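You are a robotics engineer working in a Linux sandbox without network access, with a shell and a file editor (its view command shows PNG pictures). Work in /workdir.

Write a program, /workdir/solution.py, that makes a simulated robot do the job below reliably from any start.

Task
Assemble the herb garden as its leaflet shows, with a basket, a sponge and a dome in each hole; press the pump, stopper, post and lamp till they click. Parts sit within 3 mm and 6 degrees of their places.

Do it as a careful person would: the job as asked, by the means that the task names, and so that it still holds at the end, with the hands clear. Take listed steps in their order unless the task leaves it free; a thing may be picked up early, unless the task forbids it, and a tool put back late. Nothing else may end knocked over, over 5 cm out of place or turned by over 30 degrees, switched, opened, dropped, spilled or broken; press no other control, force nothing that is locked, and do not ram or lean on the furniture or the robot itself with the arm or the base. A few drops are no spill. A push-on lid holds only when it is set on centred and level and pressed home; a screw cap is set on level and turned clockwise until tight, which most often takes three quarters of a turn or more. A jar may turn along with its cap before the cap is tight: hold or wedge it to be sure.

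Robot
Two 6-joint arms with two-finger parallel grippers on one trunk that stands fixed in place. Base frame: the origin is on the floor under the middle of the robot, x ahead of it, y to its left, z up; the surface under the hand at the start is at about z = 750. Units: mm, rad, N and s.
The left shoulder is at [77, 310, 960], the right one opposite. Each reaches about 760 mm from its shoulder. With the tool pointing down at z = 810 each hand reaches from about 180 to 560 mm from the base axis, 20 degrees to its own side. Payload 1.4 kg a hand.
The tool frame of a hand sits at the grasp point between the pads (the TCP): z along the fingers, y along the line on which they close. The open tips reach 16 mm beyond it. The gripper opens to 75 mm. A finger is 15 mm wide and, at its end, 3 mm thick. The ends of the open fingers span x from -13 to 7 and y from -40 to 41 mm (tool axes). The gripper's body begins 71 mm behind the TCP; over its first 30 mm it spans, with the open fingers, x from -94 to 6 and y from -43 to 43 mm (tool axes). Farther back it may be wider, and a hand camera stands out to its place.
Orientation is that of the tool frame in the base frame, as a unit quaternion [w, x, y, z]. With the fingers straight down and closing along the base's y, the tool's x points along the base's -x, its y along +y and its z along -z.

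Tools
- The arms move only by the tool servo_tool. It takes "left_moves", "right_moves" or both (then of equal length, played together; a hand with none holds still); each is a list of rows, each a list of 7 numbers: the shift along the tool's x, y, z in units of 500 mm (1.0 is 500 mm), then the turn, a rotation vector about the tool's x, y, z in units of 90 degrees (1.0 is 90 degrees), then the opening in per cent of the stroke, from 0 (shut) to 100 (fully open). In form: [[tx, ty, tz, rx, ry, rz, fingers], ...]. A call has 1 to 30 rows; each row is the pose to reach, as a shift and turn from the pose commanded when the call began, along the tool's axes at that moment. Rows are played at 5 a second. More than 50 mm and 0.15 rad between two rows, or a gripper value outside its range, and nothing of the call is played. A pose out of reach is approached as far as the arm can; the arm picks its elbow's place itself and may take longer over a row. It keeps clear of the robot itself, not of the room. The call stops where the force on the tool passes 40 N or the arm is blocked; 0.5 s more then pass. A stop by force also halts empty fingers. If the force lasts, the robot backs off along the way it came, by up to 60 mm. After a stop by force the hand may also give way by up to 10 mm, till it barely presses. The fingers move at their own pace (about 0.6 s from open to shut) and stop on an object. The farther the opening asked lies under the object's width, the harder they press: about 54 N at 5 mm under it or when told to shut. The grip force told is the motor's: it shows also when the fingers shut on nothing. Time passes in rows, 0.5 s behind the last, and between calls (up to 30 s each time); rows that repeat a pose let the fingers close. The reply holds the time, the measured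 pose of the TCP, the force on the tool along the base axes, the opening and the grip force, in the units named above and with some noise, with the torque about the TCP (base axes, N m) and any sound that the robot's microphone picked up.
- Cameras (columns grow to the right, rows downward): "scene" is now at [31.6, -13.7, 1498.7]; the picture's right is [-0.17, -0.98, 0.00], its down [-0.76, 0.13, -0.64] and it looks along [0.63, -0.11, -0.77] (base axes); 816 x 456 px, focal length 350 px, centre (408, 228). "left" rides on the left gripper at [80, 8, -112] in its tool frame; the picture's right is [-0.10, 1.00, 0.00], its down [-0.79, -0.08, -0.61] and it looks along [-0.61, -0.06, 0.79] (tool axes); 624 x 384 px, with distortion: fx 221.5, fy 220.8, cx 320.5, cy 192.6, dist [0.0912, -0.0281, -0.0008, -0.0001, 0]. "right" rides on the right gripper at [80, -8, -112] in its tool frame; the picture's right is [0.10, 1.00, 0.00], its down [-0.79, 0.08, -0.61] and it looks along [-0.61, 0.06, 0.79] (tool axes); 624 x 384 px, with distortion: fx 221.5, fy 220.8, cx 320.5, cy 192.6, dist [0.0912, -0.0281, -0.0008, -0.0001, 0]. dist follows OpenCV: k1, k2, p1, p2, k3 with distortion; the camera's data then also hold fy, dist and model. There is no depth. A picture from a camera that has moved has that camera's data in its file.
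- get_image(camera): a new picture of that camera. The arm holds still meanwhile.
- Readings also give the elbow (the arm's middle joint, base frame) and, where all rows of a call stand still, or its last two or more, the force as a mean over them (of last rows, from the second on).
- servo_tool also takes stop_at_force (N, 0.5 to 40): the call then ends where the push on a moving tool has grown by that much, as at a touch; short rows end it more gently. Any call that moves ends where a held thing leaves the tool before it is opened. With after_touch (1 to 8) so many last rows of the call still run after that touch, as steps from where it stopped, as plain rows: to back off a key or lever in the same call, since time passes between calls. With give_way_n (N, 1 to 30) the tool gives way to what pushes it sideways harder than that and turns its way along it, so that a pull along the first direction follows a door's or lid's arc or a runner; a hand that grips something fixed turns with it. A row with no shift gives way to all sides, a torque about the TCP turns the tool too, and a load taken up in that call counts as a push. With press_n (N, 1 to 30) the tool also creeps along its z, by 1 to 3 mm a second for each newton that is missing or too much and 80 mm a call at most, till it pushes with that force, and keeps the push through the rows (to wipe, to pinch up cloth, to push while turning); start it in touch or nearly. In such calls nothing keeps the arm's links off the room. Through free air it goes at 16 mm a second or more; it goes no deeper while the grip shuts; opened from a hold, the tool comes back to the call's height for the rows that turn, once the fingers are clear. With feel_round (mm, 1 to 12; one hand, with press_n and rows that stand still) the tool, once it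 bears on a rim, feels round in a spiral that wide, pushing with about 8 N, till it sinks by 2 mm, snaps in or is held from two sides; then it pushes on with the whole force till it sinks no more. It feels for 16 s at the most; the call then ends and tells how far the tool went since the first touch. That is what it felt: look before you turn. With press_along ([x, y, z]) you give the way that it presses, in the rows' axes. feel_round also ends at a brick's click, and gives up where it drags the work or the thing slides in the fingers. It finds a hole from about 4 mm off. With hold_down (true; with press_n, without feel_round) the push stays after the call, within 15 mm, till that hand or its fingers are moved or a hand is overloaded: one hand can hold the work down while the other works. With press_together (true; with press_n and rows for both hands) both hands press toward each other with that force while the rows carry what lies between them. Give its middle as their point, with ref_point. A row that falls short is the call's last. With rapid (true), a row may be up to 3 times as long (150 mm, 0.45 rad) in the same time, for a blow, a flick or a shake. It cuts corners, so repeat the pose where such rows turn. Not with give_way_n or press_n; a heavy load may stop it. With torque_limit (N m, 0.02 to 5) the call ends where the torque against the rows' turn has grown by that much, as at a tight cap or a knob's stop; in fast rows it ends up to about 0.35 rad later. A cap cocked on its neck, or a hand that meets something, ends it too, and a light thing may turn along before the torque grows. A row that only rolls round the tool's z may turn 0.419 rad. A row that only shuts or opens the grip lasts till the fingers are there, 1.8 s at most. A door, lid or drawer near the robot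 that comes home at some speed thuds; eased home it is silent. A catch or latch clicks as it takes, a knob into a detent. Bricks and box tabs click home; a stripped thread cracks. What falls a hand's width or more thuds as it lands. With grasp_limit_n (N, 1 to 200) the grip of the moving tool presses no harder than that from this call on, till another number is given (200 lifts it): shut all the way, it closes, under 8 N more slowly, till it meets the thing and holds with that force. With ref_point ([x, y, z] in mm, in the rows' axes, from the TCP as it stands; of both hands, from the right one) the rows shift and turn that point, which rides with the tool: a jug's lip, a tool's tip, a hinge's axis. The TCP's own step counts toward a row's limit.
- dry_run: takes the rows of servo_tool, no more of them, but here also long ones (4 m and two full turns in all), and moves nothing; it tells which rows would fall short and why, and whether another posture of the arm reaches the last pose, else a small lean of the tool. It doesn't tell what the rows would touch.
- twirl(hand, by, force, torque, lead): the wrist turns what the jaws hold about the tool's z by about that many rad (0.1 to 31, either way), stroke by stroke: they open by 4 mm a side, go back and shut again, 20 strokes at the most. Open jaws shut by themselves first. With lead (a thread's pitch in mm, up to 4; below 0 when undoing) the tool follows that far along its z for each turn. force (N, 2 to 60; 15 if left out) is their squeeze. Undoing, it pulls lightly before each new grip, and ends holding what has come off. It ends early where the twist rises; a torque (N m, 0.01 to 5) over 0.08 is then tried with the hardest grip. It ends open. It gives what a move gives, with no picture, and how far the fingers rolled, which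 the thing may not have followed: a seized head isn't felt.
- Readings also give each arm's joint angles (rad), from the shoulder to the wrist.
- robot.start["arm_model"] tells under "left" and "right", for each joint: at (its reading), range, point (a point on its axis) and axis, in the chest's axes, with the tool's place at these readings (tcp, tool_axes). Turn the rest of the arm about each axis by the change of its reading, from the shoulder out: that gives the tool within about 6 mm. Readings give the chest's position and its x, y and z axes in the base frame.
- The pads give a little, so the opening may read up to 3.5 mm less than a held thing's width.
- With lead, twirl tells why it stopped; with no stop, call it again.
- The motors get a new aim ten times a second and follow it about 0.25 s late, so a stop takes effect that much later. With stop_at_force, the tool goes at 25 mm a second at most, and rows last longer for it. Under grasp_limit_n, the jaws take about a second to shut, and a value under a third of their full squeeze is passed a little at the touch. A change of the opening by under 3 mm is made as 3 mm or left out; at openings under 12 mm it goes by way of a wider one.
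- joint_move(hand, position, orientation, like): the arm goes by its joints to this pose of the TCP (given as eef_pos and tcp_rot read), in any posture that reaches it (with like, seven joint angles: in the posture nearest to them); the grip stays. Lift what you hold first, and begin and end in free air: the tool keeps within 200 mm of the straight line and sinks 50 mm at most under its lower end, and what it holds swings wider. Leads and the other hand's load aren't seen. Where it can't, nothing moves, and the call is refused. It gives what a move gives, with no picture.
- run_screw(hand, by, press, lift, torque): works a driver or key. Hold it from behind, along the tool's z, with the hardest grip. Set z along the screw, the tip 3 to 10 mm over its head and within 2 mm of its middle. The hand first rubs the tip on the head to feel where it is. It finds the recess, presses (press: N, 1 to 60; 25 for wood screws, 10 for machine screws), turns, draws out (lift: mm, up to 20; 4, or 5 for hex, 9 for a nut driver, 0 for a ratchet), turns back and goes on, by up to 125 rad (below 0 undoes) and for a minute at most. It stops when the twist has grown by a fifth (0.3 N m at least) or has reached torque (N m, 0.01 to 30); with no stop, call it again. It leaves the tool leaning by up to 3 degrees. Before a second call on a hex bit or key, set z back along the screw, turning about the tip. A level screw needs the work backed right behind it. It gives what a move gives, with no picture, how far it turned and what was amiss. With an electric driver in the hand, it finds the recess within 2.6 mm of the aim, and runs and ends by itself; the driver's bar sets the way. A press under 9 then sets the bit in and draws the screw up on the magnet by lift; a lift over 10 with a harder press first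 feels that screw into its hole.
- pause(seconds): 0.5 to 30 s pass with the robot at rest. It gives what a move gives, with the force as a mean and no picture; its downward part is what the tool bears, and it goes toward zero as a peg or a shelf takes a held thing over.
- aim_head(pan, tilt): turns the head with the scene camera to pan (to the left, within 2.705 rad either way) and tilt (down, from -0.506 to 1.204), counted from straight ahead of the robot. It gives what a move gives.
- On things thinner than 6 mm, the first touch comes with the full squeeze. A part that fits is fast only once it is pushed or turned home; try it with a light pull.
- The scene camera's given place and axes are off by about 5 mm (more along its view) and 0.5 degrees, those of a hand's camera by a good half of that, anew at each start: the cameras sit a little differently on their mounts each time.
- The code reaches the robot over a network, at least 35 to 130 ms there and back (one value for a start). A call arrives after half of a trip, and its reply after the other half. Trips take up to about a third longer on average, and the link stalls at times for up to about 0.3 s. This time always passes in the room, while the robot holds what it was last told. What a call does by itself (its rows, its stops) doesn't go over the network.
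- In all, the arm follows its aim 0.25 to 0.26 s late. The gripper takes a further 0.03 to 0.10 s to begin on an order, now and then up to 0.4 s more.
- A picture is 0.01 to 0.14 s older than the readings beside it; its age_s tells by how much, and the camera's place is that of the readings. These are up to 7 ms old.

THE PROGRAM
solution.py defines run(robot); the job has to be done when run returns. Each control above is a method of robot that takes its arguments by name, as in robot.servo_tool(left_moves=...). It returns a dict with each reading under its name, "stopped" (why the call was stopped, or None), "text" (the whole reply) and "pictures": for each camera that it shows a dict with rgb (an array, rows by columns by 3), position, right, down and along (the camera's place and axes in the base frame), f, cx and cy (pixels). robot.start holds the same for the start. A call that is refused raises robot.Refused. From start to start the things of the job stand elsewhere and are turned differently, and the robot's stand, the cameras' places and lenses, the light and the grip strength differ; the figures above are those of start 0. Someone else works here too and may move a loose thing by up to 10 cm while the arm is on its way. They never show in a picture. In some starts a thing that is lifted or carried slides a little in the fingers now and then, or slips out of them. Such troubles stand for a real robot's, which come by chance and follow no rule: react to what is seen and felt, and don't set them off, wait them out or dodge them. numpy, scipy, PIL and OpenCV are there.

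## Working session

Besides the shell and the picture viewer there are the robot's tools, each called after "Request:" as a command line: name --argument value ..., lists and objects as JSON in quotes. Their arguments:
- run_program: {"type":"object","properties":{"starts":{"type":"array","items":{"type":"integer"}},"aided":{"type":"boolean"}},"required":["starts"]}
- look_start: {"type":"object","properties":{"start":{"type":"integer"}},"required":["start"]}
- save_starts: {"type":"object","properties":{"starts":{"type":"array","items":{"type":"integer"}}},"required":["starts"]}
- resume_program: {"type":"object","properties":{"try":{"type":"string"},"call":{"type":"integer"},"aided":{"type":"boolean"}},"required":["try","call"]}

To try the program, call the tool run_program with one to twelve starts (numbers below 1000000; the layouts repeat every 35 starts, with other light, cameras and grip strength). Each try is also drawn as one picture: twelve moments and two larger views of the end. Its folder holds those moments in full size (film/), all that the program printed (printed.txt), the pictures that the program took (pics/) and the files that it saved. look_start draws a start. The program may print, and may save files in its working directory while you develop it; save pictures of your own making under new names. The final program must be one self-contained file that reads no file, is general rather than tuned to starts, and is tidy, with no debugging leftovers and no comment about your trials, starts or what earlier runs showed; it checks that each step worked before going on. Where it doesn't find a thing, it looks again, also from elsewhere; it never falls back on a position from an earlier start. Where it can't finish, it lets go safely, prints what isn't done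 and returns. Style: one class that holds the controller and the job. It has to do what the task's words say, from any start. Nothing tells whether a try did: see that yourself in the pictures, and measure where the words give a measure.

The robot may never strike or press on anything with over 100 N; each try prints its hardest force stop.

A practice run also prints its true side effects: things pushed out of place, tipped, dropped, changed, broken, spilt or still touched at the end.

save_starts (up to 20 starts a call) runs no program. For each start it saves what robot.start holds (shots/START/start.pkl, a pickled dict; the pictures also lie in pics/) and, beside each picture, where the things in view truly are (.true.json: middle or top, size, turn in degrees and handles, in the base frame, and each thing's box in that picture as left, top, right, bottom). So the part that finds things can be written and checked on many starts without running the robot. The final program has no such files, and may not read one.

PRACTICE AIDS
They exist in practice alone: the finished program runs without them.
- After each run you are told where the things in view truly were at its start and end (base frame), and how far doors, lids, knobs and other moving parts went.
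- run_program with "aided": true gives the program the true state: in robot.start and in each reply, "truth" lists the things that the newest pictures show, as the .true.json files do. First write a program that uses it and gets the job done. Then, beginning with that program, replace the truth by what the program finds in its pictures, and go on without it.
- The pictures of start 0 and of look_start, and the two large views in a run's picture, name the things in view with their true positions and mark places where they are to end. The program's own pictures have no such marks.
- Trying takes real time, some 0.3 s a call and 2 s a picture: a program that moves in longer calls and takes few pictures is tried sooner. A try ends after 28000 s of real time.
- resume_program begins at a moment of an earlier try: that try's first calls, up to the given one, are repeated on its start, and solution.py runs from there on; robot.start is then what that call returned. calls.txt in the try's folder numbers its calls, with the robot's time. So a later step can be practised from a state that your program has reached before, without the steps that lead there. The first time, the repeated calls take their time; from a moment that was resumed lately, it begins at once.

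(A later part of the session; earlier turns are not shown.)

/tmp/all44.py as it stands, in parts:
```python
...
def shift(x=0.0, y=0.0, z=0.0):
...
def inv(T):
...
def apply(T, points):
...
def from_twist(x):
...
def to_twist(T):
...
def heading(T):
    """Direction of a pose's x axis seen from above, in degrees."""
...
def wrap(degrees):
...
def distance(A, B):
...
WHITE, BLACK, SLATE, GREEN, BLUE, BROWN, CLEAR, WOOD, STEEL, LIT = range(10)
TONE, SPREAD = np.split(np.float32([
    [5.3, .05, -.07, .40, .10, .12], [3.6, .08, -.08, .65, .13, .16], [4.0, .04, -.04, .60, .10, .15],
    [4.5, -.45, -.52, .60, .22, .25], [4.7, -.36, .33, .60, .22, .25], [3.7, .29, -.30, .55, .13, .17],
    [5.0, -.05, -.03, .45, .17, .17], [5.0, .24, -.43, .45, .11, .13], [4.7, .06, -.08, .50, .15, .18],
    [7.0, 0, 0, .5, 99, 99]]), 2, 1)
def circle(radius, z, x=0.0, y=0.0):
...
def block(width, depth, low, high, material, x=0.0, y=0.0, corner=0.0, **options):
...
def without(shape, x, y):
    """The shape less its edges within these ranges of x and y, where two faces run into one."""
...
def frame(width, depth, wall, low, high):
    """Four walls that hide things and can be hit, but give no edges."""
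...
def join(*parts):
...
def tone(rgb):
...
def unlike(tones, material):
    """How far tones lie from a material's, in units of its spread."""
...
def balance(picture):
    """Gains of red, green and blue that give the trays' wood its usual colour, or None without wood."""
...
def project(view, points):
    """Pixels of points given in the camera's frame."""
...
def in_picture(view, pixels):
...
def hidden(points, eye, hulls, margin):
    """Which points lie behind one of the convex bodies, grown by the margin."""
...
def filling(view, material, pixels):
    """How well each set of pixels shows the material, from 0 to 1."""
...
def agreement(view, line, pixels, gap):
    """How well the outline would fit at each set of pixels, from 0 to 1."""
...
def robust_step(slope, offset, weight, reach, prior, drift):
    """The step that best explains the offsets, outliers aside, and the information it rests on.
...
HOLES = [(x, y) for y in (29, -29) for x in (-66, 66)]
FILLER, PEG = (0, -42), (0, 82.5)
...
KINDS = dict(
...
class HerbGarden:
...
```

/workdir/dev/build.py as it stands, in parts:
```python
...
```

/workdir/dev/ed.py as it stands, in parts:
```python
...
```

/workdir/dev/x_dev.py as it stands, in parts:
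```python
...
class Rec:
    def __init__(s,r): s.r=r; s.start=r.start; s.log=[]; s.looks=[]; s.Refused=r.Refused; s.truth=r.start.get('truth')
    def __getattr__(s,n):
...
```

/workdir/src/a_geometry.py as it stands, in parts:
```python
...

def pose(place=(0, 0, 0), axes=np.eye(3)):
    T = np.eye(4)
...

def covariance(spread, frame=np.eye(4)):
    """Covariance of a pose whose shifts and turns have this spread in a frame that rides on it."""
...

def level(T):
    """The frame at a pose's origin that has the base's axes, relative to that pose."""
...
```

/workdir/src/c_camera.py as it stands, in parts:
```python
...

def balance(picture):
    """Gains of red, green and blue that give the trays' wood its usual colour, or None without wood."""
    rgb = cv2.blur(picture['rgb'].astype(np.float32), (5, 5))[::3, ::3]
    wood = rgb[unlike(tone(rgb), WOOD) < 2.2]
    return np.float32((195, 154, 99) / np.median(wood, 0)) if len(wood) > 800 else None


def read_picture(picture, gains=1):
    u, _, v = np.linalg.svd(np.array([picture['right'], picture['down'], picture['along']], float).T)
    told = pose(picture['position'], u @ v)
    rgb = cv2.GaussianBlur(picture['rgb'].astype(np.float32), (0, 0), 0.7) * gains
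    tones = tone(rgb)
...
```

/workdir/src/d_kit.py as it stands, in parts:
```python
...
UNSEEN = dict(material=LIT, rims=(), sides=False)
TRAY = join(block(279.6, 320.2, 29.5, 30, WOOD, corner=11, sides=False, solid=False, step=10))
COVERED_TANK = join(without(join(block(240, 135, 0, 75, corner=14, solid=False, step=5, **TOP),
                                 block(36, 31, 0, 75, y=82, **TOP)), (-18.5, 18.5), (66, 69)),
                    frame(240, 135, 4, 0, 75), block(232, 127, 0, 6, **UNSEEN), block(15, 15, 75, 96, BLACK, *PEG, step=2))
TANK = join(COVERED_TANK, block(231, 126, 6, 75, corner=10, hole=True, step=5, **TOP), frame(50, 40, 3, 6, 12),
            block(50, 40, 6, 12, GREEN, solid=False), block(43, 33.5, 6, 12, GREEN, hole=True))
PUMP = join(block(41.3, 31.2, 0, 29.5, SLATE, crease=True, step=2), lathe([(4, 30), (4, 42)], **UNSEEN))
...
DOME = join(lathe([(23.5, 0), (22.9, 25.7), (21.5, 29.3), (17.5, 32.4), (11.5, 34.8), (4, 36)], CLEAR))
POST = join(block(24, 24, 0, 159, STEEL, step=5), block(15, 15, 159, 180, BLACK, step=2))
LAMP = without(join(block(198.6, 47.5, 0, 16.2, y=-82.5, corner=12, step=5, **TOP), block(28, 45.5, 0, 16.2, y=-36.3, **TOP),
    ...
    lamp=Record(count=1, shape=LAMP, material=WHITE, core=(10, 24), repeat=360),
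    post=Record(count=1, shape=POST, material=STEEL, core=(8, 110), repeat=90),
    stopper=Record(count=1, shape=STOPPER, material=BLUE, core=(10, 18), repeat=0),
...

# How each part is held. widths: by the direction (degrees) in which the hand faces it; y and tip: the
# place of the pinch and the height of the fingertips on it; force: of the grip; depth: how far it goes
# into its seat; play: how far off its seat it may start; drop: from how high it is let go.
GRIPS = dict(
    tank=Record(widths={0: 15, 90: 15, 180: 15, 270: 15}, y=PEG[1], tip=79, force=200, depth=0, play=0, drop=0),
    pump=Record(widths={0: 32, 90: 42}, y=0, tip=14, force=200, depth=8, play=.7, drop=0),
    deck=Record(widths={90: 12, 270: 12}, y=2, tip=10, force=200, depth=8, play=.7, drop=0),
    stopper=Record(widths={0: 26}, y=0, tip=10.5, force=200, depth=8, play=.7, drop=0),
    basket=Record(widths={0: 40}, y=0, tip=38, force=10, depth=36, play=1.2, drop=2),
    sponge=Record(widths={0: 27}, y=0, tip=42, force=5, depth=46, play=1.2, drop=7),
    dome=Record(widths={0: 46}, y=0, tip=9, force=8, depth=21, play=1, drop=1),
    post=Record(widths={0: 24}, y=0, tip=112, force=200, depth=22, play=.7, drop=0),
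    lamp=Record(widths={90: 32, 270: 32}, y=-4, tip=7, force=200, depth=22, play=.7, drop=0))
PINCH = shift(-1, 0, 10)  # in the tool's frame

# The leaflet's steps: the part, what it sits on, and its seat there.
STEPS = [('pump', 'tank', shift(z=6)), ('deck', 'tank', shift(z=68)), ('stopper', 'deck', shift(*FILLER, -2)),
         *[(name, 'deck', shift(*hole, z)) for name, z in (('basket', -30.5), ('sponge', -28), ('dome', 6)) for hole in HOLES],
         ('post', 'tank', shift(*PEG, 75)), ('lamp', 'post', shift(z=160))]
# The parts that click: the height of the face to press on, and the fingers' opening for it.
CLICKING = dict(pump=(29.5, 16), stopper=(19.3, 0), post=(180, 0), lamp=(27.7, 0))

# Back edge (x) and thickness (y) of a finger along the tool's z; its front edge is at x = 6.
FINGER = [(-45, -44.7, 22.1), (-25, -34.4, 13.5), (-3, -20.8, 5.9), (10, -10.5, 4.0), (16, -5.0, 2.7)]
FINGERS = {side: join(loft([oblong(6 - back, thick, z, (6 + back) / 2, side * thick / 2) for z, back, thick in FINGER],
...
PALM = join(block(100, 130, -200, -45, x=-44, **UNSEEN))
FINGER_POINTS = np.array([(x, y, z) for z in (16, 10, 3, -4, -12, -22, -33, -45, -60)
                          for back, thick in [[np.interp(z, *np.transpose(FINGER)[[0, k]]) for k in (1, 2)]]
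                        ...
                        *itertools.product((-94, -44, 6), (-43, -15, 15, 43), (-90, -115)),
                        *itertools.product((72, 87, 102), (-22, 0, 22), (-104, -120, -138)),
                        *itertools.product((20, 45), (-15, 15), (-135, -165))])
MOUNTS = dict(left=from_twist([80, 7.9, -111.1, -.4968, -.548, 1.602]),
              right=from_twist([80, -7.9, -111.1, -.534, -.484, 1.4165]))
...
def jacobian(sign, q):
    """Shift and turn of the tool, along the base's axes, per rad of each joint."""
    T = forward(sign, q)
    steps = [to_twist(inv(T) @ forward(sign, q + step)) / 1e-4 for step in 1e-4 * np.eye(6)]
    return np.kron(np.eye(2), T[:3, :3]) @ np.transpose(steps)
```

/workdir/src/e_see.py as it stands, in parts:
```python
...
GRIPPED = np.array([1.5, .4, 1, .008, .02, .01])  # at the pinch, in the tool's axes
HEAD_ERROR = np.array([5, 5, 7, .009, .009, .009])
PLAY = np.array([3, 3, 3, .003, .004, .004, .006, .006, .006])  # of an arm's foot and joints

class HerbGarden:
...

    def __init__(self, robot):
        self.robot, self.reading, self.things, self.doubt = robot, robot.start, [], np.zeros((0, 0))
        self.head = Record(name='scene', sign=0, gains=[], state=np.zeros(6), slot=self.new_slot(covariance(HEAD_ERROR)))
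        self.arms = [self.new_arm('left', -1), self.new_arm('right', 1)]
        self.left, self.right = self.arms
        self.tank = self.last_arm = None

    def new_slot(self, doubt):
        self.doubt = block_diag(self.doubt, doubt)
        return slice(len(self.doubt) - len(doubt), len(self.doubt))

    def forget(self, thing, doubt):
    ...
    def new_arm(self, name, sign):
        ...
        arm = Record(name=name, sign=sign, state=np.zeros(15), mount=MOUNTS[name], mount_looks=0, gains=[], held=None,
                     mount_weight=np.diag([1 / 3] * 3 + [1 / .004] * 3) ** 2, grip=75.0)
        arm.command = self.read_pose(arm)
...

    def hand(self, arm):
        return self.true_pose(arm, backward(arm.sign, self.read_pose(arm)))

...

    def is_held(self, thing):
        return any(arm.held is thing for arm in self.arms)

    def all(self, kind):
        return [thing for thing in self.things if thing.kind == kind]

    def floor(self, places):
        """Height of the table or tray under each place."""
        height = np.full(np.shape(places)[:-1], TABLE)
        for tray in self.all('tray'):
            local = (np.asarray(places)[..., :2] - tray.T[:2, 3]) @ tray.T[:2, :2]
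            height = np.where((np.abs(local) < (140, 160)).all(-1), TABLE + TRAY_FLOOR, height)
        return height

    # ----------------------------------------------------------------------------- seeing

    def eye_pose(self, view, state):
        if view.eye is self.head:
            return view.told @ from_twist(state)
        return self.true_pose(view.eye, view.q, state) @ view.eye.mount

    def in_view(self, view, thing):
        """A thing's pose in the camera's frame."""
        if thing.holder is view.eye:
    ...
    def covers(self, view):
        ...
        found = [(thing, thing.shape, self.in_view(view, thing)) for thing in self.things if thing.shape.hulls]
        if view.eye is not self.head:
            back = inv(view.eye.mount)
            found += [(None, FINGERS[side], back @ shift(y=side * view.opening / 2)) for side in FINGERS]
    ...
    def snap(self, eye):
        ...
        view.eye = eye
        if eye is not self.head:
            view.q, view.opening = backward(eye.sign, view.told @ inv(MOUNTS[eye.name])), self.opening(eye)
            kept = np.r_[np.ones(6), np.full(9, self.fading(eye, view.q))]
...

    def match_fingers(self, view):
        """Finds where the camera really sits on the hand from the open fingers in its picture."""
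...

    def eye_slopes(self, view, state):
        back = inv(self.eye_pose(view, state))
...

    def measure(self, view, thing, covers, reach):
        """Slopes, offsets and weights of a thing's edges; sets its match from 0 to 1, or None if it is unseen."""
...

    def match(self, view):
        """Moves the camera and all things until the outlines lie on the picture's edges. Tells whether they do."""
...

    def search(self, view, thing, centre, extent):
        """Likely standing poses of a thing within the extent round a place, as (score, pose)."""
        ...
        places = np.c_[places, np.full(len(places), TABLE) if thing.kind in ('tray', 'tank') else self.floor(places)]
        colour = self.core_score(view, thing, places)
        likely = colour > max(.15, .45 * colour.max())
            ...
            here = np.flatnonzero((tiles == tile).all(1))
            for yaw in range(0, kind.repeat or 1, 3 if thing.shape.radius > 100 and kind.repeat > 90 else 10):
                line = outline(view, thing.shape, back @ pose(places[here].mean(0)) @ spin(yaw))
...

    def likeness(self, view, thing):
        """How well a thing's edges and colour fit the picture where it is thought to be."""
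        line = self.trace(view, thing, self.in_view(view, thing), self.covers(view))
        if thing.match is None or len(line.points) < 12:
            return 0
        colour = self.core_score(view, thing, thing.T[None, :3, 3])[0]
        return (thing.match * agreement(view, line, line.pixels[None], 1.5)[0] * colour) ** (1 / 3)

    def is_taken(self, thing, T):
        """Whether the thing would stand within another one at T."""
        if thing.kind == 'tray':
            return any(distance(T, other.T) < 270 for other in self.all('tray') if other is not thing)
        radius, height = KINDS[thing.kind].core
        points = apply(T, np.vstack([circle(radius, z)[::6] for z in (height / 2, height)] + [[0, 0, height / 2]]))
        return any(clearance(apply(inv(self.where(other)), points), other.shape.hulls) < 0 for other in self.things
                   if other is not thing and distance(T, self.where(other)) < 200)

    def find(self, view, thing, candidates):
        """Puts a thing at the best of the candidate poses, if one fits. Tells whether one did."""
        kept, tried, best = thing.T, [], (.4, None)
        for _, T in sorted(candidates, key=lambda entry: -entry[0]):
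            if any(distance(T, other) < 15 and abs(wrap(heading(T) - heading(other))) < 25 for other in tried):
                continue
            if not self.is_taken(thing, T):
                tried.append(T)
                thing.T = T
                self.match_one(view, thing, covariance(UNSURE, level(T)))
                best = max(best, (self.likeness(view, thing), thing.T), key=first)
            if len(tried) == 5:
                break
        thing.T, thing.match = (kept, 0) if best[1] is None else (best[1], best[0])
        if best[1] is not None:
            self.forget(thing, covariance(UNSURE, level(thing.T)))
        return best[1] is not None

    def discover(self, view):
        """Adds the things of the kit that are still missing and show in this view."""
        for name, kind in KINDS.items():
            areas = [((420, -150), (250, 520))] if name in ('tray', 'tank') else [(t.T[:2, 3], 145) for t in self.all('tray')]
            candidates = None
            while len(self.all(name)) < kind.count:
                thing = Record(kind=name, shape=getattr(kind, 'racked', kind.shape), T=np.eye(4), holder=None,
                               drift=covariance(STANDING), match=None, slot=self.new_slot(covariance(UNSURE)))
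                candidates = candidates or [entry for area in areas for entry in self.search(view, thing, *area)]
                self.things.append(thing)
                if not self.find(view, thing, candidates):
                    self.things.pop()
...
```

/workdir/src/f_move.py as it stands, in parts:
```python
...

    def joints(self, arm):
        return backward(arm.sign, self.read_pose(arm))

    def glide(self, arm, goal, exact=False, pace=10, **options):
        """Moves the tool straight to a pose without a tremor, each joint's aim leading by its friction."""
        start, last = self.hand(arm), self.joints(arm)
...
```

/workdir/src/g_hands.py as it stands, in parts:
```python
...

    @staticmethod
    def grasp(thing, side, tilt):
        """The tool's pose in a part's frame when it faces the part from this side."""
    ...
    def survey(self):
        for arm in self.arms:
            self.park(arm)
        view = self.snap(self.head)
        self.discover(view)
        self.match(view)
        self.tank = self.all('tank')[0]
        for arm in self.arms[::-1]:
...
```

View /workdir/dev/m.png

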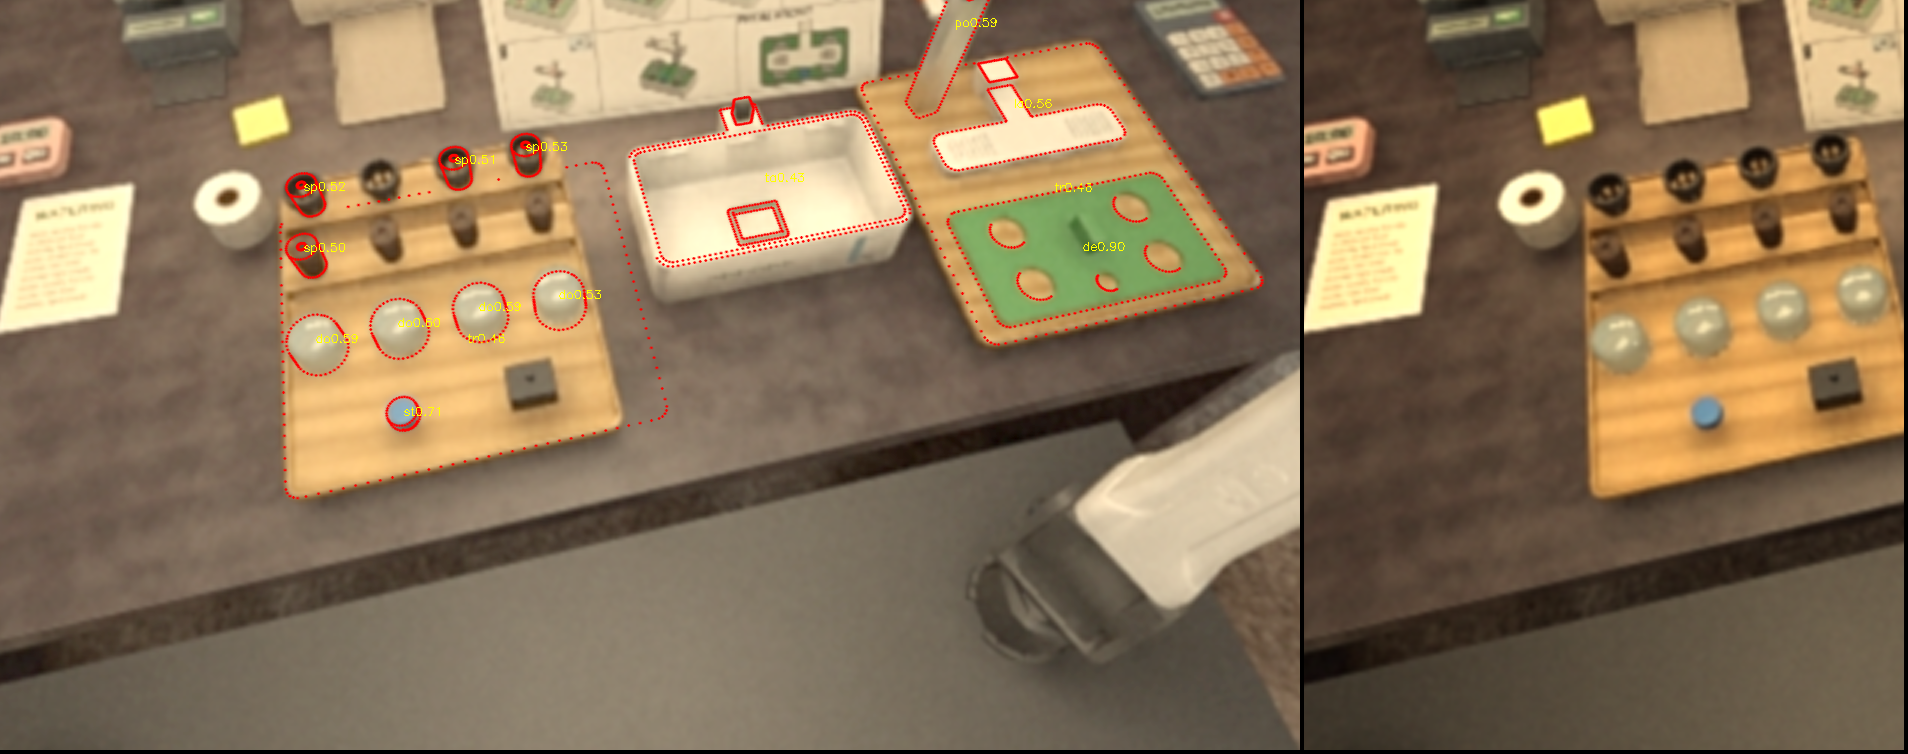

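```bash
cd /workdir/dev; cat > e.py <<'EOF'
from ed import *
between('c',"def balance(","def read_picture",'''def balance(picture):
    """Gains of red, green and blue that give the trays' wood its usual colour, or None without wood."""
    rgb = cv2.blur(picture['rgb'].astype(np.float32), (5, 5))[::3, ::3].reshape(-1, 3)
    tones = tone(rgb)
    lit, warmth = tones[:, 0] > 4.2, tones[:, 1] - tones[:, 2]
    grey = np.median(tones[lit & (warmth < np.percentile(warmth[lit], 50))], 0)
    wood = rgb[(unlike(tones - (grey - TONE[WHITE]) * (0, 1, 1), WOOD) < 2.2) & (warmth > grey[1] - grey[2] + .4)]
    return np.float32((195, 154, 99) / np.median(wood, 0)) if len(wood) > 600 else None


''')
between('d',"TRAY = ","TANK = join(COVERED",'''TRAY = join(block(279.6, 320.2, 29.5, 30, WOOD, corner=11, sides=False, solid=False, step=10))
PIN = dict(width=18, depth=12, material=BLACK, corner=2, step=2)
COVERED_TANK = join(without(join(block(240, 135, 0, 75, corner=14, solid=False, step=5, **TOP),
                                 block(36, 31, 0, 75, y=82, **TOP)), (-18.5, 18.5), (66, 69)),
                    frame(240, 135, 4, 0, 75), block(232, 127, 0, 6, **UNSEEN), block(low=75, high=96.5, y=PEG[1], **PIN))
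''')
sub('d',"POST = join(block(24, 24, 0, 159, STEEL, step=5), block(15, 15, 159, 180, BLACK, step=2))","POST = join(block(27, 21, 0, 160, STEEL, step=4), block(low=160, high=181.5, **PIN))")
sub('d',"core=(8, 110), repeat=90","core=(8, 110), repeat=180")
sub('d',"tank=Record(widths={0: 15, 90: 15, 180: 15, 270: 15}","tank=Record(widths={0: 12, 90: 18, 180: 12, 270: 18}")
sub('d',"post=Record(widths={0: 24}","post=Record(widths={0: 21, 90: 27}")
sub('d',"widths={90: 12, 270: 12}","widths={90: 14, 270: 14}")
sub('d',"post=(180, 0)","post=(182, 0)")
sub('e',"3 if thing.shape.radius > 100 and kind.repeat > 90 else 10","3 if big or thing.kind == 'lamp' else 10")
EOF
python3 e.py; cat > t6.py <<'EOF'
from t5 import *
import json
P=[]
for s in range(35):
    st=pickle.load(open(f'/workdir/shots/{s}/start.pkl','rb')); P.append((s,st,st['pictures']['scene'],json.load(open(glob.glob(f'/workdir/shots/{s}/pics/*scene.true.json')[0]))))
for r in ['014_start4','014_start1','012_start1']:
    st,log=pics(r); P.append((r,st,[o['pictures']['scene'] for n,k,o in log if 'scene' in o['pictures']][0],st['truth']))
A=[]
for s,st,p,tr in P:
    tr=tr if isinstance(tr,list) else tr['things']
    g=HerbGarden(Fake(st,{'scene':p})); v=g.snap(g.head); out=[]
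    for name in ('pump','dome'):
        c=np.array([t.get('centre',t.get('middle')) for t in tr if name in t['name']],float)
        u=project(v,apply(inv(v.T),c)).round().astype(int); out+=list(np.median([tone(v.rgb[y-2:y+3,x-2:x+3].mean((0,1))) for x,y in u],0))
    A.append(out); print(s,balance(p),np.array(out),balance(st['pictures']['left']),balance(st['pictures']['right']))
print(np.median(A,0),np.std(A,0))
EOF
python3 t6.py
```

```text
0 [1.31 1.32 1.33] [ 4.54  0.04 -0.04  5.41 -0.02 -0.06] [1.1  1.1  1.13] [1.1  1.15 1.22]
1 [1.45 1.42 1.37] [ 4.67  0.05 -0.05  5.59  0.   -0.07] [1.04 1.04 1.05] [1.11 1.12 1.16]
2 [1.23 1.2  1.17] [ 4.48  0.03 -0.05  5.31 -0.02 -0.09] [1.07 1.08 1.12] [1.35 1.27 1.25]
3 [1.22 1.22 1.22] [ 4.31  0.06 -0.08  5.14 -0.01 -0.08] [0.98 0.99 0.99] [0.92 0.93 0.99]
4 [1.15 1.25 1.35] [ 4.54  0.05 -0.03  5.39 -0.01 -0.06] [1.06 1.06 1.11] [1.15 1.18 1.29]
5 [1.44 1.5  1.58] [ 4.62  0.04 -0.02  5.24 -0.01 -0.06] [1.11 1.15 1.18] [1.15 1.15 1.17]
6 [1.12 1.18 1.19] [ 4.51  0.06 -0.05  5.3  -0.01 -0.07] [0.88 0.9  0.9 ] [1.19 1.24 1.32]
7 [1.62 1.72 1.8 ] [ 4.52  0.03 -0.04  5.29 -0.05 -0.04] [1.21 1.27 1.3 ] [1.06 1.1  1.15]
8 [1.34 1.45 1.51] [ 4.24  0.1  -0.13  5.28 -0.03 -0.07] [1.04 1.08 1.13] [1.32 1.37 1.44]
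9 [1.26 1.25 1.28] [ 4.41  0.09 -0.11  5.1   0.01 -0.11] [1.07 1.09 1.13] [1.24 1.31 1.42]
10 [1.2  1.21 1.23] [ 4.44  0.03 -0.04  5.35 -0.02 -0.06] [1.12 1.14 1.19] [1.18 1.22 1.3 ]
11 [1.2  1.21 1.2 ] [ 4.52  0.04 -0.05  5.35 -0.03 -0.06] [1.18 1.21 1.27] [1.22 1.23 1.29]
12 [1.12 1.18 1.24] [ 4.56  0.04 -0.02  5.36 -0.02 -0.05] [1.13 1.17 1.26] [1.22 1.31 1.43]
13 [1.28 1.3  1.32] [ 4.59  0.03 -0.03  5.32 -0.02 -0.07] [1.1  1.13 1.18] [1.21 1.25 1.25]
14 [1.13 1.16 1.19] [ 4.48  0.04 -0.03  5.41 -0.02 -0.06] [1.07 1.14 1.23] [1.1  1.13 1.19]
15 [1.2  1.22 1.24] [ 4.54  0.05 -0.02  5.3  -0.02 -0.07] [1.24 1.24 1.28] [1.3  1.31 1.38]
16 [1.24 1.26 1.26] [ 4.5   0.04 -0.03  5.33 -0.02 -0.07] [1.09 1.14 1.19] [1.11 1.14 1.18]
17 [1.28 1.34 1.39] [ 4.52  0.03 -0.04  5.46 -0.02 -0.06] [1.08 1.1  1.06] [1.37 1.46 1.55]
18 [1.36 1.41 1.46] [ 4.43  0.04 -0.03  5.38 -0.02 -0.05] [1.05 1.08 1.15] [1.17 1.18 1.24]
19 [1.25 1.29 1.29] [ 4.47  0.01 -0.03  5.35 -0.04 -0.06] [1.17 1.23 1.27] [1.28 1.36 1.43]
20 [1.25 1.27 1.32] [ 4.56  0.04 -0.03  5.45 -0.02 -0.05] [1.14 1.19 1.24] [1.23 1.28 1.38]
21 [1.15 1.16 1.18] [ 4.53  0.04 -0.04  5.37 -0.02 -0.06] [1.23 1.27 1.32] [1.03 1.07 1.15]
22 [1.45 1.5  1.55] [ 4.19  0.12 -0.14  5.16 -0.02 -0.08] [1.11 1.19 1.29] [1.38 1.45 1.53]
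23 [1.41 1.4  1.41] [ 4.46  0.02 -0.03  5.45 -0.02 -0.06] [1.14 1.21 1.28] [1.3  1.3  1.37]
24 [1.34 1.33 1.34] [ 4.54  0.02 -0.02  5.47 -0.02 -0.05] [1.02 1.03 1.06] [1.26 1.35 1.5 ]
25 [1.1  1.13 1.14] [ 4.42  0.04 -0.04  5.27 -0.02 -0.07] [1.01 1.08 1.14] [1.04 1.08 1.12]
26 [1.48 1.5  1.52] [ 4.52  0.03 -0.02  5.47 -0.03 -0.05] [1.23 1.27 1.28] [1.11 1.18 1.25]
27 [1.27 1.28 1.27] [ 4.61  0.04 -0.05  5.25 -0.02 -0.08] [1.14 1.17 1.22] [1.33 1.37 1.46]
28 [1.27 1.28 1.29] [ 4.59  0.04 -0.03  5.3  -0.02 -0.08] [1.14 1.18 1.26] [1.28 1.37 1.49]
29 [1.3  1.31 1.28] [ 4.5   0.04 -0.06  5.33 -0.02 -0.06] [1.29 1.39 1.43] [1.23 1.31 1.43]
30 [1.23 1.25 1.23] [ 4.55  0.04 -0.03  5.32 -0.03 -0.06] [1.25 1.26 1.3 ] [1.27 1.17 1.16]
31 [1.14 1.23 1.28] [ 4.34  0.04 -0.05  5.25 -0.02 -0.06] [0.93 0.95 0.94] [1.11 1.16 1.23]
32 [1.3  1.3  1.27] [ 4.46  0.02 -0.04  5.44 -0.02 -0.06] [1.3  1.37 1.45] [1.37 1.47 1.64]
33 [1.34 1.32 1.28] [ 4.41  0.05 -0.06  5.33 -0.02 -0.07] [1.17 1.19 1.23] [1.25 1.28 1.33]
34 [1.31 1.42 1.47] [ 4.51  0.03 -0.02  5.36 -0.03 -0.06] [1.24 1.3  1.38] [1.21 1.29 1.37]
014_start4 [1.15 1.24 1.36] [ 4.56  0.05 -0.02  5.39 -0.01 -0.04] [1.06 1.06 1.11] [1.16 1.18 1.29]
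014_start1 [1.35 1.35 1.32] [ 4.62  0.04 -0.04  5.54 -0.02 -0.06] [1.04 1.04 1.05] [1.11 1.12 1.16]
012_start1 [1.35 1.35 1.32] [ 4.62  0.04 -0.04  5.54 -0.02 -0.06] [1.04 1.04 1.05] [1.11 1.12 1.16]
[ 4.52  0.04 -0.04  5.35 -0.02 -0.06] [0.1  0.02 0.03 0.1  0.01 0.01]
```

```bash
cd /workdir/dev; python3 t5.py 014_start4 | tail -1; (python3 t3.py $(seq 0 2 34) > o1.txt & python3 t3.py $(seq 1 2 33) > o2.txt; wait); cat o1.txt o2.txt | sort -n | cut -c1-190
```

```text
tray 0.71 tray 0.67 tank 0.57 deck 0.96 lamp 0.72 post 0.75 stopper 0.86 dome 0.86 dome 0.85 dome 0.80 dome 0.78 basket 0.43 basket 0.42 basket 0.42 basket 0.41 sponge 0.59 sponge 0.53 sponge 0.53 sponge 0.52
0 12.1 pu 1 0.66 st 1 0.93 ba 4 0.54 sp 4 0.63 do 4 0.86 de 1 0.93 [([113.0, 64.0], 90, 0.62), ([107.0, -548.0], 90, 0.4)]
1 7.4 pu 0 0.00 st 1 0.85 ba 4 0.43 sp 4 0.55 do 4! 0.57 de 0 0.00 [([107.0, 79.0], 93, 0.66)]
2 9.1 pu 0 0.00 st 1 0.91 ba 4 0.54 sp 4 0.60 do 4! 0.49 de 0 0.00 [([101.0, 75.0], 91, 0.72)]
3 8.5 pu 1 0.60 st 1 0.89 ba 4 0.49 sp 4 0.58 do 3 0.83 de 0 0.00 [([121.0, 72.0], 90, 0.67)]
4 10.8 pu 1! 0.61 st 1 0.86 ba 2 0.41 sp 4! 0.52 do 4 0.82 de 1 0.86 [([117.0, 69.0], 90, 0.72), ([112.0, -543.0], 89, 0.5)]
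5 13.6 pu 1! 0.52 st 1 0.91 ba 4 0.44 sp 4 0.55 do 4 0.84 de 1 0.96 [([117.0, 80.0], 90, 0.65), ([92.0, -509.0], 0, 0.4)]
6 8.9 pu 0 0.00 st 1 0.90 ba 4 0.49 sp 4 0.59 do 4! 0.48 de 0 0.00 [([118.0, 76.0], 90, 0.63)]
7 11.2 pu 1 0.62 st 1 0.93 ba 2! 0.42 sp 4 0.43 do 4!! 0.43 de 0 0.00 [([89.0, 103.0], 0, 0.58)]
8 9.6 pu 1! 0.42 st 1 0.91 ba 4 0.48 sp 4 0.56 do 4! 0.41 de 0 0.00 [([123.0, 70.0], 90, 0.71)]
9 10.9 pu 1 0.66 st 1 0.88 ba 4!! 0.44 sp 4! 0.53 do 4 0.82 de 1 0.86 [([123.0, 81.0], 90, 0.61), ([110.0, -544.0], 89, 0.5)]
10 14.0 pu 1 0.58 st 1 0.89 ba 4 0.51 sp 4 0.57 do 4! 0.49 de 1 0.90 [([108.0, 72.0], 90, 0.71), ([107.0, -536.0], 90, 0.43)]
11 11.0 pu 1 0.66 st 1 0.88 ba 4 0.50 sp 4 0.61 do 4 0.81 de 1 0.90 [([105.0, 62.0], 90, 0.7), ([100.0, -543.0], 89, 0.42)]
12 10.2 pu 0 0.00 st 1 0.90 ba 4 0.57 sp 4 0.63 do 4! 0.47 de 0 0.00 [([116.0, 66.0], 90, 0.71)]
13 9.4 pu 0 0.00 st 1 0.91 ba 4 0.51 sp 4 0.60 do 4! 0.48 de 0 0.00 [([105.0, 77.0], 90, 0.7)]
14 9.7 pu 0 0.00 st 1 0.88 ba 4 0.48 sp 4 0.54 do 4! 0.43 de 0 0.00 [([108.0, 71.0], 90, 0.72)]
15 12.9 pu 1 0.66 st 1 0.91 ba 4 0.47 sp 4 0.59 do 4 0.83 de 1 0.93 [([106.0, 76.0], 90, 0.63), ([102.0, -538.0], 88, 0.49)]
16 13.2 pu 1 0.61 st 1 0.91 ba 4 0.57 sp 4 0.62 do 4 0.82 de 1 0.82 [([105.0, 67.0], 90, 0.68), ([94.0, -536.0], 89, 0.42)]
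17 11.5 pu 1! 0.61 st 1 0.89 ba 4!!! 0.40 sp 4! 0.50 do 4 0.76 de 1 0.85 [([122.0, 69.0], 90, 0.62), ([117.0, -547.0], 88, 0.45)]
18 12.2 pu 1! 0.62 st 1 0.89 ba 4 0.43 sp 4 0.53 do 4 0.82 de 1 0.90 [([109.0, 72.0], 90, 0.7), ([110.0, -537.0], 90, 0.42)]
19 14.6 pu 1 0.66 st 1 0.92 ba 4 0.58 sp 4 0.64 do 4 0.83 de 1 0.80 [([105.0, 66.0], 90, 0.72), ([106.0, -541.0], 90, 0.45)]
20 12.9 pu 1! 0.69 st 1 0.90 ba 3! 0.41 sp 4! 0.51 do 4 0.77 de 1 0.93 [([117.0, 69.0], 90, 0.62), ([115.0, -539.0], 90, 0.56)]
21 13.5 pu 1! 0.60 st 1 0.91 ba 4 0.50 sp 4 0.58 do 4 0.83 de 1 0.85 [([111.0, 74.0], 90, 0.7), ([110.0, -529.0], 90, 0.51)]
22 12.6 pu 1 0.63 st 1 0.92 ba 4 0.49 sp 4 0.60 do 4 0.80 de 1 0.88 [([122.0, 77.0], 90, 0.67), ([120.0, -538.0], 89, 0.49)]
23 12.5 pu 1 0.61 st 1 0.91 ba 4 0.49 sp 4 0.56 do 4 0.84 de 1 0.92 [([112.0, 68.0], 90, 0.69), ([98.0, -550.0], 88, 0.51)]
24 13.5 pu 1 0.65 st 1 0.92 ba 4 0.58 sp 4 0.63 do 4 0.83 de 1 0.83 [([113.0, 73.0], 90, 0.69), ([114.0, -535.0], 90, 0.47)]
25 9.6 pu 0 0.00 st 1 0.89 ba 4 0.49 sp 4 0.57 do 4! 0.42 de 0 0.00 [([105.0, 67.0], 90, 0.73)]
26 9.2 pu 0 0.00 st 1 0.86 ba 4 0.44 sp 4 0.53 do 4! 0.45 de 0 0.00 [([114.0, 67.0], 90, 0.71)]
27 11.5 pu 0 0.00 st 1 0.92 ba 4 0.61 sp 4 0.63 do 4! 0.51 de 0 0.00 [([131.0, 78.0], 90, 0.67)]
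28 8.4 pu 0 0.00 st 1 0.89 ba 4 0.54 sp 4 0.62 do 4! 0.50 de 0 0.00 [([108.0, 81.0], 90, 0.7)]
29 13.0 pu 1! 0.60 st 1 0.92 ba 4!! 0.43 sp 4 0.56 do 4 0.80 de 1 0.86 [([131.0, 71.0], 89, 0.59), ([118.0, -540.0], 90, 0.47)]
30 14.3 pu 1 0.67 st 1 0.92 ba 4 0.54 sp 4 0.58 do 4 0.87 de 1 0.88 [([115.0, 78.0], 90, 0.67), ([115.0, -533.0], 90, 0.42)]
31 13.8 pu 1 0.56 st 1 0.91 ba 4 0.49 sp 4 0.58 do 4! 0.52 de 1 0.93 [([103.0, 66.0], 89, 0.71), ([96.0, -543.0], 90, 0.46)]
32 15.3 pu 1 0.67 st 1 0.91 ba 4 0.55 sp 4 0.60 do 4 0.81 de 1 0.85 [([110.0, 73.0], 90, 0.69), ([107.0, -542.0], 88, 0.4)]
33 10.3 pu 1! 0.59 st 1 0.89 ba 4 0.53 sp 4 0.63 do 4 0.84 de 1 0.89 [([119.0, 69.0], 90, 0.71), ([116.0, -542.0], 90, 0.57)]
34 14.7 pu 1! 0.63 st 1 0.89 ba 4 0.44 sp 4 0.53 do 4 0.81 de 1 0.88 [([106.0, 66.0], 90, 0.72), ([102.0, -539.0], 90, 0.5)]
```

```bash
cd /workdir/dev; python3 - <<'EOF'
import pickle
s,log=pickle.load(open('/workdir/runs/014_start1/log.pkl','rb'))
print(log[217][2]['text'][:900]); print(log[217][2].keys()); print(log[419][2].keys(), log[419][2]['text'][:300]); print(log[360][2]['text'][-300:])
EOF
cp -r /workdir/src /workdir/src_old1
cat > e.py <<'EOF'
from ed import *
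sub('a','''def covariance(''','''def derivative(place, state):
    """Twist of the pose place(state), in its own frame, per unit of each entry of the state."""
    back = inv(place(state))
    return np.transpose([to_twist(back @ place(state + step)) / 1e-4 for step in 1e-4 * np.eye(len(state))])


def covariance(''')
sub('a','''def level(T):''','''def lean(T):
    """Angle between a pose's z axis and the vertical, in degrees."""
    return np.degrees(np.arccos(np.clip(T[2, 2], -1, 1)))


def level(T):''')
sub('a','''def pose(place''','''def among(thing, things):
    return any(thing is other for other in things)


def pose(place''')
between('d',"    T = forward(sign, q)\n    steps",None,'''    return np.kron(np.eye(2), forward(sign, q)[:3, :3]) @ derivative(lambda joints: forward(sign, joints), q)


''')
between('d',"# How each part is held.","# Back edge (x)",'''# How each part is held. widths: by the direction (degrees) in which the hand faces it; y and tip: the
# place of the pinch and the height of the fingertips on it; force: of the grip; depth: how far it goes
# into its seat; play: how far off its seat it may start; drop: from how high it is let go.
GRIPS = dict(
    tank=Record(widths={0: 12, 90: 18, 180: 12, 270: 18}, y=PEG[1], tip=79, force=200),
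    pump=Record(widths={0: 32, 90: 42}, y=0, tip=14, force=200, depth=8, play=.7, drop=0),
    deck=Record(widths={90: 14, 270: 14}, y=2, tip=10, force=200, depth=8, play=.7, drop=0),
    stopper=Record(widths={0: 26}, y=0, tip=11.5, force=200, depth=8, play=.7, drop=0),
    basket=Record(widths={0: 40}, y=0, tip=38, force=10, depth=36, play=1.2, drop=2),
    sponge=Record(widths={0: 27}, y=0, tip=43, force=5, depth=46, play=1.2, drop=10),
    dome=Record(widths={0: 47}, y=0, tip=9, force=8, depth=21, play=1, drop=1),
    post=Record(widths={0: 21, 90: 27}, y=0, tip=112, force=200, depth=22, play=.7, drop=0),
    lamp=Record(widths={90: 32, 270: 32}, y=-4, tip=7, force=200, depth=22, play=.7, drop=0))
PINCH, FINGERTIPS = shift(-1, 0, 10), shift(4, 0, 16)  # in the tool's frame

# The leaflet's steps: the part, what it sits on, and its seats there.
STEPS = [('pump', 'tank', [shift(z=6)]), ('deck', 'tank', [shift(z=68)]), ('stopper', 'deck', [shift(*FILLER, -2.5)]),
         *[(name, 'deck', [shift(*hole, z) for hole in HOLES]) for name, z in (('basket', -30.5), ('sponge', -28), ('dome', 5.5))],
         ('post', 'tank', [shift(*PEG, 75)]), ('lamp', 'post', [shift(z=160)])]
# The parts that click: the height of the face to press on, and the fingers' opening for it.
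CLICKING = dict(pump=(31, 16), stopper=(21, 0), post=(183, 0), lamp=(29, 0))
WATCHED = ('post', 'lamp')  # the hand that holds them cannot see their seats

''')
sub('d',"FINGER_POINTS =","HAND = join(PALM, block(100, 50, -175, -98, x=56, **UNSEEN), block(90, 90, -280, -200, x=-44, **UNSEEN))\nFINGER_POINTS =")
sub('d',"(72, 87, 102), (-22, 0, 22), (-104, -120, -138)","(72, 88, 105), (-24, 0, 24), (-101, -120, -140)")
sub('d',"MOUNTS =","AHEAD, BETWEEN_FINGERS = shift(2, 0, 178), shift(-92, 0, 187)  # places that a hand's camera sees well\nMOUNTS =")

sub('e',"HEAD_ERROR =","SLIPPED = np.array([4, .3, 5, .01, .15, .01])\nHEAD_ERROR =")
between('e',"    def __init__","    def new_slot",'''    def __init__(self, robot):
        self.robot, self.reading, self.doubt = robot, robot.start, np.zeros((0, 0))
        self.head = Record(name='scene', held=None, gains=[], state=np.zeros(6), slot=self.new_slot(covariance(HEAD_ERROR)))
        self.arms = self.left, self.right = self.new_arm('left', -1), self.new_arm('right', 1)
        self.kit = [Record(kind=name, shape=getattr(kind, 'racked', kind.shape), T=None, holder=None, match=None, mistaken=[],
                           drift=covariance(STANDING), slot=self.new_slot(covariance(UNSURE)))
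                    for name, kind in KINDS.items() for _ in range(kind.count)]
        self.tank = next(thing for thing in self.kit if thing.kind == 'tank')
        self.last_arm, self.clicks = self.right, 0

''')
sub('e','''    def is_held(self, thing):
        return any(arm.held is thing for arm in self.arms)
''','''    def is_held(self, thing):
        return among(thing.holder, self.arms)

    def other(self, arm):
        return self.left if arm is self.right else self.right

    @property
    def things(self):
        """The things of the kit whose places are known."""
        return [thing for thing in self.kit if thing.T is not None]

    def missing(self, kind):
        return [thing for thing in self.kit if thing.kind == kind and thing.T is None]

    def loosen(self, thing, T):
        """Notes that a thing is on its own at about this pose, or at an unknown one."""
        if self.is_held(thing):
            thing.holder.held = None
        thing.last_place, thing.T, thing.holder = self.where(thing)[:3, 3], T, None
        if T is not None:
            self.forget(thing, covariance(UNSURE if lean(T) < 2 else FREE, level(T)))
            thing.drift = covariance(STANDING, level(T))
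''')
between('e',"        if view.eye is not self.head:\n            back = inv(view.eye.mount)","    @staticmethod\n    def trace",'''        for arm in self.arms:
            T, body = (inv(arm.mount), PALM) if arm is view.eye else (inv(view.T) @ self.hand(arm), HAND)
            found += [(None, body, T), *[(None, FINGERS[side], T @ shift(y=side * self.opening(arm) / 2)) for side in FINGERS]]
        return found

''')
between('e',"        if eye is not self.head:\n            view.q","    def match_fingers",'''        if self.other(eye).held is not None:
            self.age(self.other(eye), self.joints(self.other(eye)))
        if eye is not self.head:
            view.q, view.opening = backward(eye.sign, view.told @ inv(MOUNTS[eye.name])), self.opening(eye)
            self.age(eye, view.q)
            if eye.held is None and view.opening > 50 and eye.mount_looks < 6:
                self.match_fingers(view)
        view.T = self.eye_pose(view, eye.state)
        return view

    def age(self, arm, q):
        """Lets what is known of an arm's play fade, now that it has moved on to these joint angles."""
        kept = np.r_[np.ones(6), np.full(9, self.fading(arm, q))]
        stirred = min(.15, .01 + 10 * np.linalg.norm(q - arm.last_seen))
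        arm.state, arm.last_seen = arm.state * kept, q
        self.doubt[arm.slot] *= kept[:, None]
        self.doubt[:, arm.slot] *= kept
        self.doubt[arm.slot, arm.slot] += np.diag(np.r_[np.full(6, 1e-7), PLAY ** 2 * (1 + stirred - kept[6:] ** 2)])

''')
sub('e','''        if self.other(eye).held is not None:
            self.age(self.other(eye), self.joints(self.other(eye)))
''','''        for arm in self.arms:
            if arm.held is not None and arm is not eye:
                self.age(arm, self.joints(arm))
''')
between('e',"    def eye_slopes","    def measure",'''    def sweep(self, view, things, doubt, pivot, count):
        """The twist about a pivot in the camera's frame, within the doubt, that best lays these things on the picture."""
        covers = self.covers(view)
        placed = [(thing, self.in_view(view, thing)) for thing in things]
        lines = [(self.trace(view, thing, T, covers), T) for thing, T in placed]
        points = np.vstack([np.zeros((0, 3))] + [apply(inv(pivot) @ T, line.points) for line, T in lines])
        if len(points) < 20:
            return np.zeros(6)
        some = np.linspace(0, len(points) - 1, min(250, len(points))).astype(int)
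        line = Record(normals=np.vstack([line.normals for line, _ in lines])[some],
                      material=np.concatenate([line.material for line, _ in lines])[some])
        root, random, best = np.linalg.cholesky(doubt), np.random.default_rng(0), np.zeros((1, 6))
        for count, width, gap in ((count, 1.3, 3), (600, .4, 2.5), (400, .15, 2)):
            tries = np.vstack([best, best[np.arange(count) % len(best)] + width * random.normal(size=(count, 6))])
            moves = tries @ root.T
            moved = points[some] @ Rotation.from_rotvec(-moves[:, 3:]).as_matrix() + moves[:, None, :3]
            scores = agreement(view, line, project(view, apply(pivot, moved)), gap) * (1 - .004 * (tries ** 2).sum(1))
            best = tries[np.argsort(-scores)[:10]]
        return root @ best[0]

''')
between('e',"    def match(self, view):","    def search(",'''    def sweep_eye(self, view, things):
        """The change of the camera's state, within its doubt, that best lays these things on the picture."""
        eye = view.eye
        slope, doubt = derivative(lambda state: self.eye_pose(view, state), eye.state), self.doubt[eye.slot, eye.slot]
        spread = slope @ doubt @ slope.T
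        twist = self.sweep(view, things, spread, np.eye(4), 8000 if np.trace(spread[3:, 3:]) > .001 else 1500)
        return doubt @ slope.T @ np.linalg.solve(spread, to_twist(inv(from_twist(twist))))

    def filter_rows(self, view, edges, eye_moves):
        """How a thing's edges move with each entry of the filter, their offsets and their weights."""
        thing, holder, (own, camera) = edges.thing, edges.thing.holder, edges.slopes
        slope = np.zeros((len(own), len(self.doubt)))
        slope[:, thing.slot] = own
        if holder is not view.eye:
            slope[:, view.eye.slot] = camera @ eye_moves
            if holder is self.tank:
                slope[:, holder.slot] = own @ derivative(lambda twist: from_twist(twist) @ thing.T, np.zeros(6))
            elif holder is not None:
                q = self.joints(holder)
                slope[:, holder.slot] = own @ derivative(lambda state: self.true_pose(holder, q, state) @ thing.T, holder.state)
        return slope, edges.offset, edges.weight * (thing.match > .25)

    def match(self, view, things):
        """Moves the camera and the things until their outlines lie on the picture's edges. Tells whether they do."""
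        eye, eyes, known = view.eye, [self.head, *self.arms], self.things
        poses, states, prior = [thing.T for thing in known], [other.state for other in eyes], np.linalg.inv(self.doubt)
        fixed, drift = [thing for thing in things if not self.is_held(thing)], np.zeros(len(prior))

        def move():
            for thing, T in zip(known, poses):
                thing.T = T @ from_twist(drift[thing.slot])
            for other, state in zip(eyes, states):
                other.state = state + drift[other.slot]
            view.T = self.eye_pose(view, eye.state)
        drift[eye.slot] = self.sweep_eye(view, fixed)
        for reach in (7, 5, 4, 3, 3, 2, 2):
            move()
            covers, eye_moves = self.covers(view), derivative(lambda state: self.eye_pose(view, state), eye.state)
            seen = [edges for thing in things for edges in [self.measure(view, thing, covers, reach)] if edges]
            if seen:
                rows = [self.filter_rows(view, edges, eye_moves) for edges in seen]
                step, total = robust_step(*map(np.concatenate, zip(*rows)), reach, prior, drift)
                drift += step
        fitting = sum(len(edges.offset) for edges in seen if edges.thing.match > .4 and among(edges.thing, fixed))
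        placed = fitting >= 60 if fixed else bool(seen)
        if placed:
            self.doubt = np.linalg.inv(total)
        drift *= placed
        move()
        return placed

    def refit(self, view, thing, spread, frame):
        """Tries poses round a thing's supposed one, spread in a frame on it. Tells whether one fits clearly better."""
        before, score = thing.T, self.likeness(view, thing)
        twist = self.sweep(view, [thing], covariance(spread), self.in_view(view, thing) @ frame, 2500)
        thing.T = before @ frame @ from_twist(twist) @ inv(frame)
        self.match_one(view, thing, covariance(spread, frame))
        if self.likeness(view, thing) > max(score + .08, .4):
            return True
        thing.T = before
        return False

    def look(self, eye):
        """Takes a picture and corrects all that is known by it."""
        view, load = self.snap(eye), eye.held
        for thing in self.things:
            self.doubt[thing.slot, thing.slot] += thing.drift
        if load is not None and self.refit(view, load, SLIPPED, inv(load.T) @ PINCH):
            self.forget(load, covariance(GRIPPED, inv(load.T) @ PINCH))
        view.placed = self.match(view, self.things)
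        if load is not None and not view.placed:
            self.match(view, [load])
        return view

    # ---------------------------------------------------------------------------- finding

    @staticmethod
    def core(thing):
        radius, height = KINDS[thing.kind].core
        return np.vstack([circle(radius, height)[::3], circle(radius / 2, height)[::6]])

''')
sub('e',"colour = self.core_score(view, thing, places)","colour = filling(view, kind.material, project(view, apply(back, places[:, None] + self.core(thing))))")
between('e',"    def likeness(","    def is_taken",'''    def likeness(self, view, thing):
        """How well a thing's edges and colour fit the picture where it is thought to be, from 0 to 1."""
        covers = self.covers(view)
        edges = self.measure(view, thing, covers, 2)
        if edges is None:
            return 0
        core = apply(self.in_view(view, thing), self.core(thing))
        for other, shape, place in covers:
            if other is not thing:
                core = core[~hidden(apply(inv(place), core), inv(place)[:3, 3], shape.hulls, 0)]
        pixels = project(view, core)
        pixels = pixels[in_picture(view, pixels)]
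        colour = filling(view, KINDS[thing.kind].material, pixels) if len(pixels) > 3 else .6
        return (thing.match * agreement(view, edges.line, edges.line.pixels[None], 1.5)[0] * colour) ** (1 / 3)

''')
between('e',"    def find(",None,'''    def find(self, view, thing, candidates):
        """Puts a missing thing at the best of the candidate poses, if one fits. Tells whether one did."""
        tried, best = [], (.45, None)
        for _, T in sorted(candidates, key=first, reverse=True):
            if any(distance(T, other) < 15 and abs(wrap(heading(T) - heading(other))) < 25 for other in tried):
                continue
            if not self.is_taken(thing, T) and all(distance(T, other) > 15 for other in thing.mistaken):
                tried.append(T)
                thing.T = T
                self.match_one(view, thing, covariance(UNSURE, level(T)))
                best = max(best, (self.likeness(view, thing), thing.T), key=first)
            if len(tried) == 5:
                break
        thing.match, thing.T = best
        if thing.T is not None:
            self.loosen(thing, thing.T)
        return thing.T is not None

    def discover(self, view, kinds, areas=None):
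        """Looks in a view for the missing things of these kinds; in the areas (middle, extent), else where they belong."""
        for kind in kinds:
            usual = [WORKSPACE] if kind in ('tray', 'tank') else [(tray.T[:2, 3], 145) for tray in self.all('tray')]
            missing = self.missing(kind)
            candidates = missing and [entry for area in areas or usual for entry in self.search(view, missing[0], *area)]
            for thing in missing:
                if not self.find(view, thing, candidates):
                    break

''')
sub('e',"PLAY = np.array","WORKSPACE = (420, -150), (250, 520)  # middle and extent\nPLAY = np.array")
sub('e',"    def hand(self, arm):\n        return self.true_pose(arm, backward(arm.sign, self.read_pose(arm)))","    def joints(self, arm):\n        return backward(arm.sign, self.read_pose(arm))\n\n    def hand(self, arm):\n        return self.true_pose(arm, self.joints(arm))")
sub('e',"grip=75.0)","grip=75.0, hold=0)")
EOF
python3 e.py; python3 build.py x_dev.py
```

```text
time_s: 422.4
left_eef_pos: [155.4, 560.5, 1007.1]
left_tcp_rot: [0.004, -0.485, 0.874, -0.016]
left_force: [-0.2, -1.0, -0.5]
left_mean force: [1.59, 2.31, 0.96]
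left_moment: [0.03, 0.0, -0.02]
left_opening: 41.1
left_finger_force: 0.0
left_joint angles: [-1.206, 0.204, 0.0, 1.494, 1.457, 1.541, -0.194]
left_elbow: [86.0, 369.2, 1218.9]
right_eef_pos: [381.2, -237.6, 839.1]
right_tcp_rot: [0.318, -0.1, 0.941, 0.054]
right_force: [-2.8, -0.9, 1.5]
right_mean force: [-1.46, 0.06, 3.26]
right_moment: [0.04, 0.04, 0.0]
right_opening: 28.2
right_finger_force: 0.1
right_joint angles: [0.161, 0.03, 0.0, 2.508, -0.051, 1.503, -0.028]
right_elbow: [87.0, -296.0, 1224.2]
right joints allow a turn about the tool's z of: [2.094, -2.094]
chest position: [0.1, 0.1, 960.0]
chest axes: [[1.0, 0.0, 0.0], [0.0, 1.0, 0.0], [0.0, 0.0, 1.0]]
head pan, tilt: [0.005, 0.904]
stops so far: 1, the hardest at 44 
dict_keys(['stopped', 'text', 'time_s', 'left_eef_pos', 'left_tcp_rot', 'left_force', 'left_mean force', 'left_moment', 'left_opening', 'left_finger_force', 'left_joint angles', 'left_elbow', 'right_eef_pos', 'right_tcp_rot', 'right_force', 'right_mean force', 'right_moment', 'right_opening', 'right_finger_force', 'right_joint angles', 'right_elbow', "right joints allow a turn about the tool's z of", 'chest position', 'chest axes', 'head pan, tilt', 'stops so far', 'stopped in row 1 (right hand)', 'truth', 'pictures'])
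dict_keys(['stopped', 'text', 'taken', 'truth', 'pictures']) taken
 0.442, 1.862, 0.337]
right_elbow: [98.9, -284.0, 1223.1]
right joints allow a turn about the tool's z of: [1.745, -2.443]
chest position: [0.1, 0.1, 960.0]
chest axes: [[1.0, 0.0, 0.0], [0.0, 1.0, 0.0], [0.0, 0.0, 1.0]]
head pan, tilt: [0.005, 0.904]
heard: thud
stops so far: 1, the hardest at 44 N
1280 lines
```

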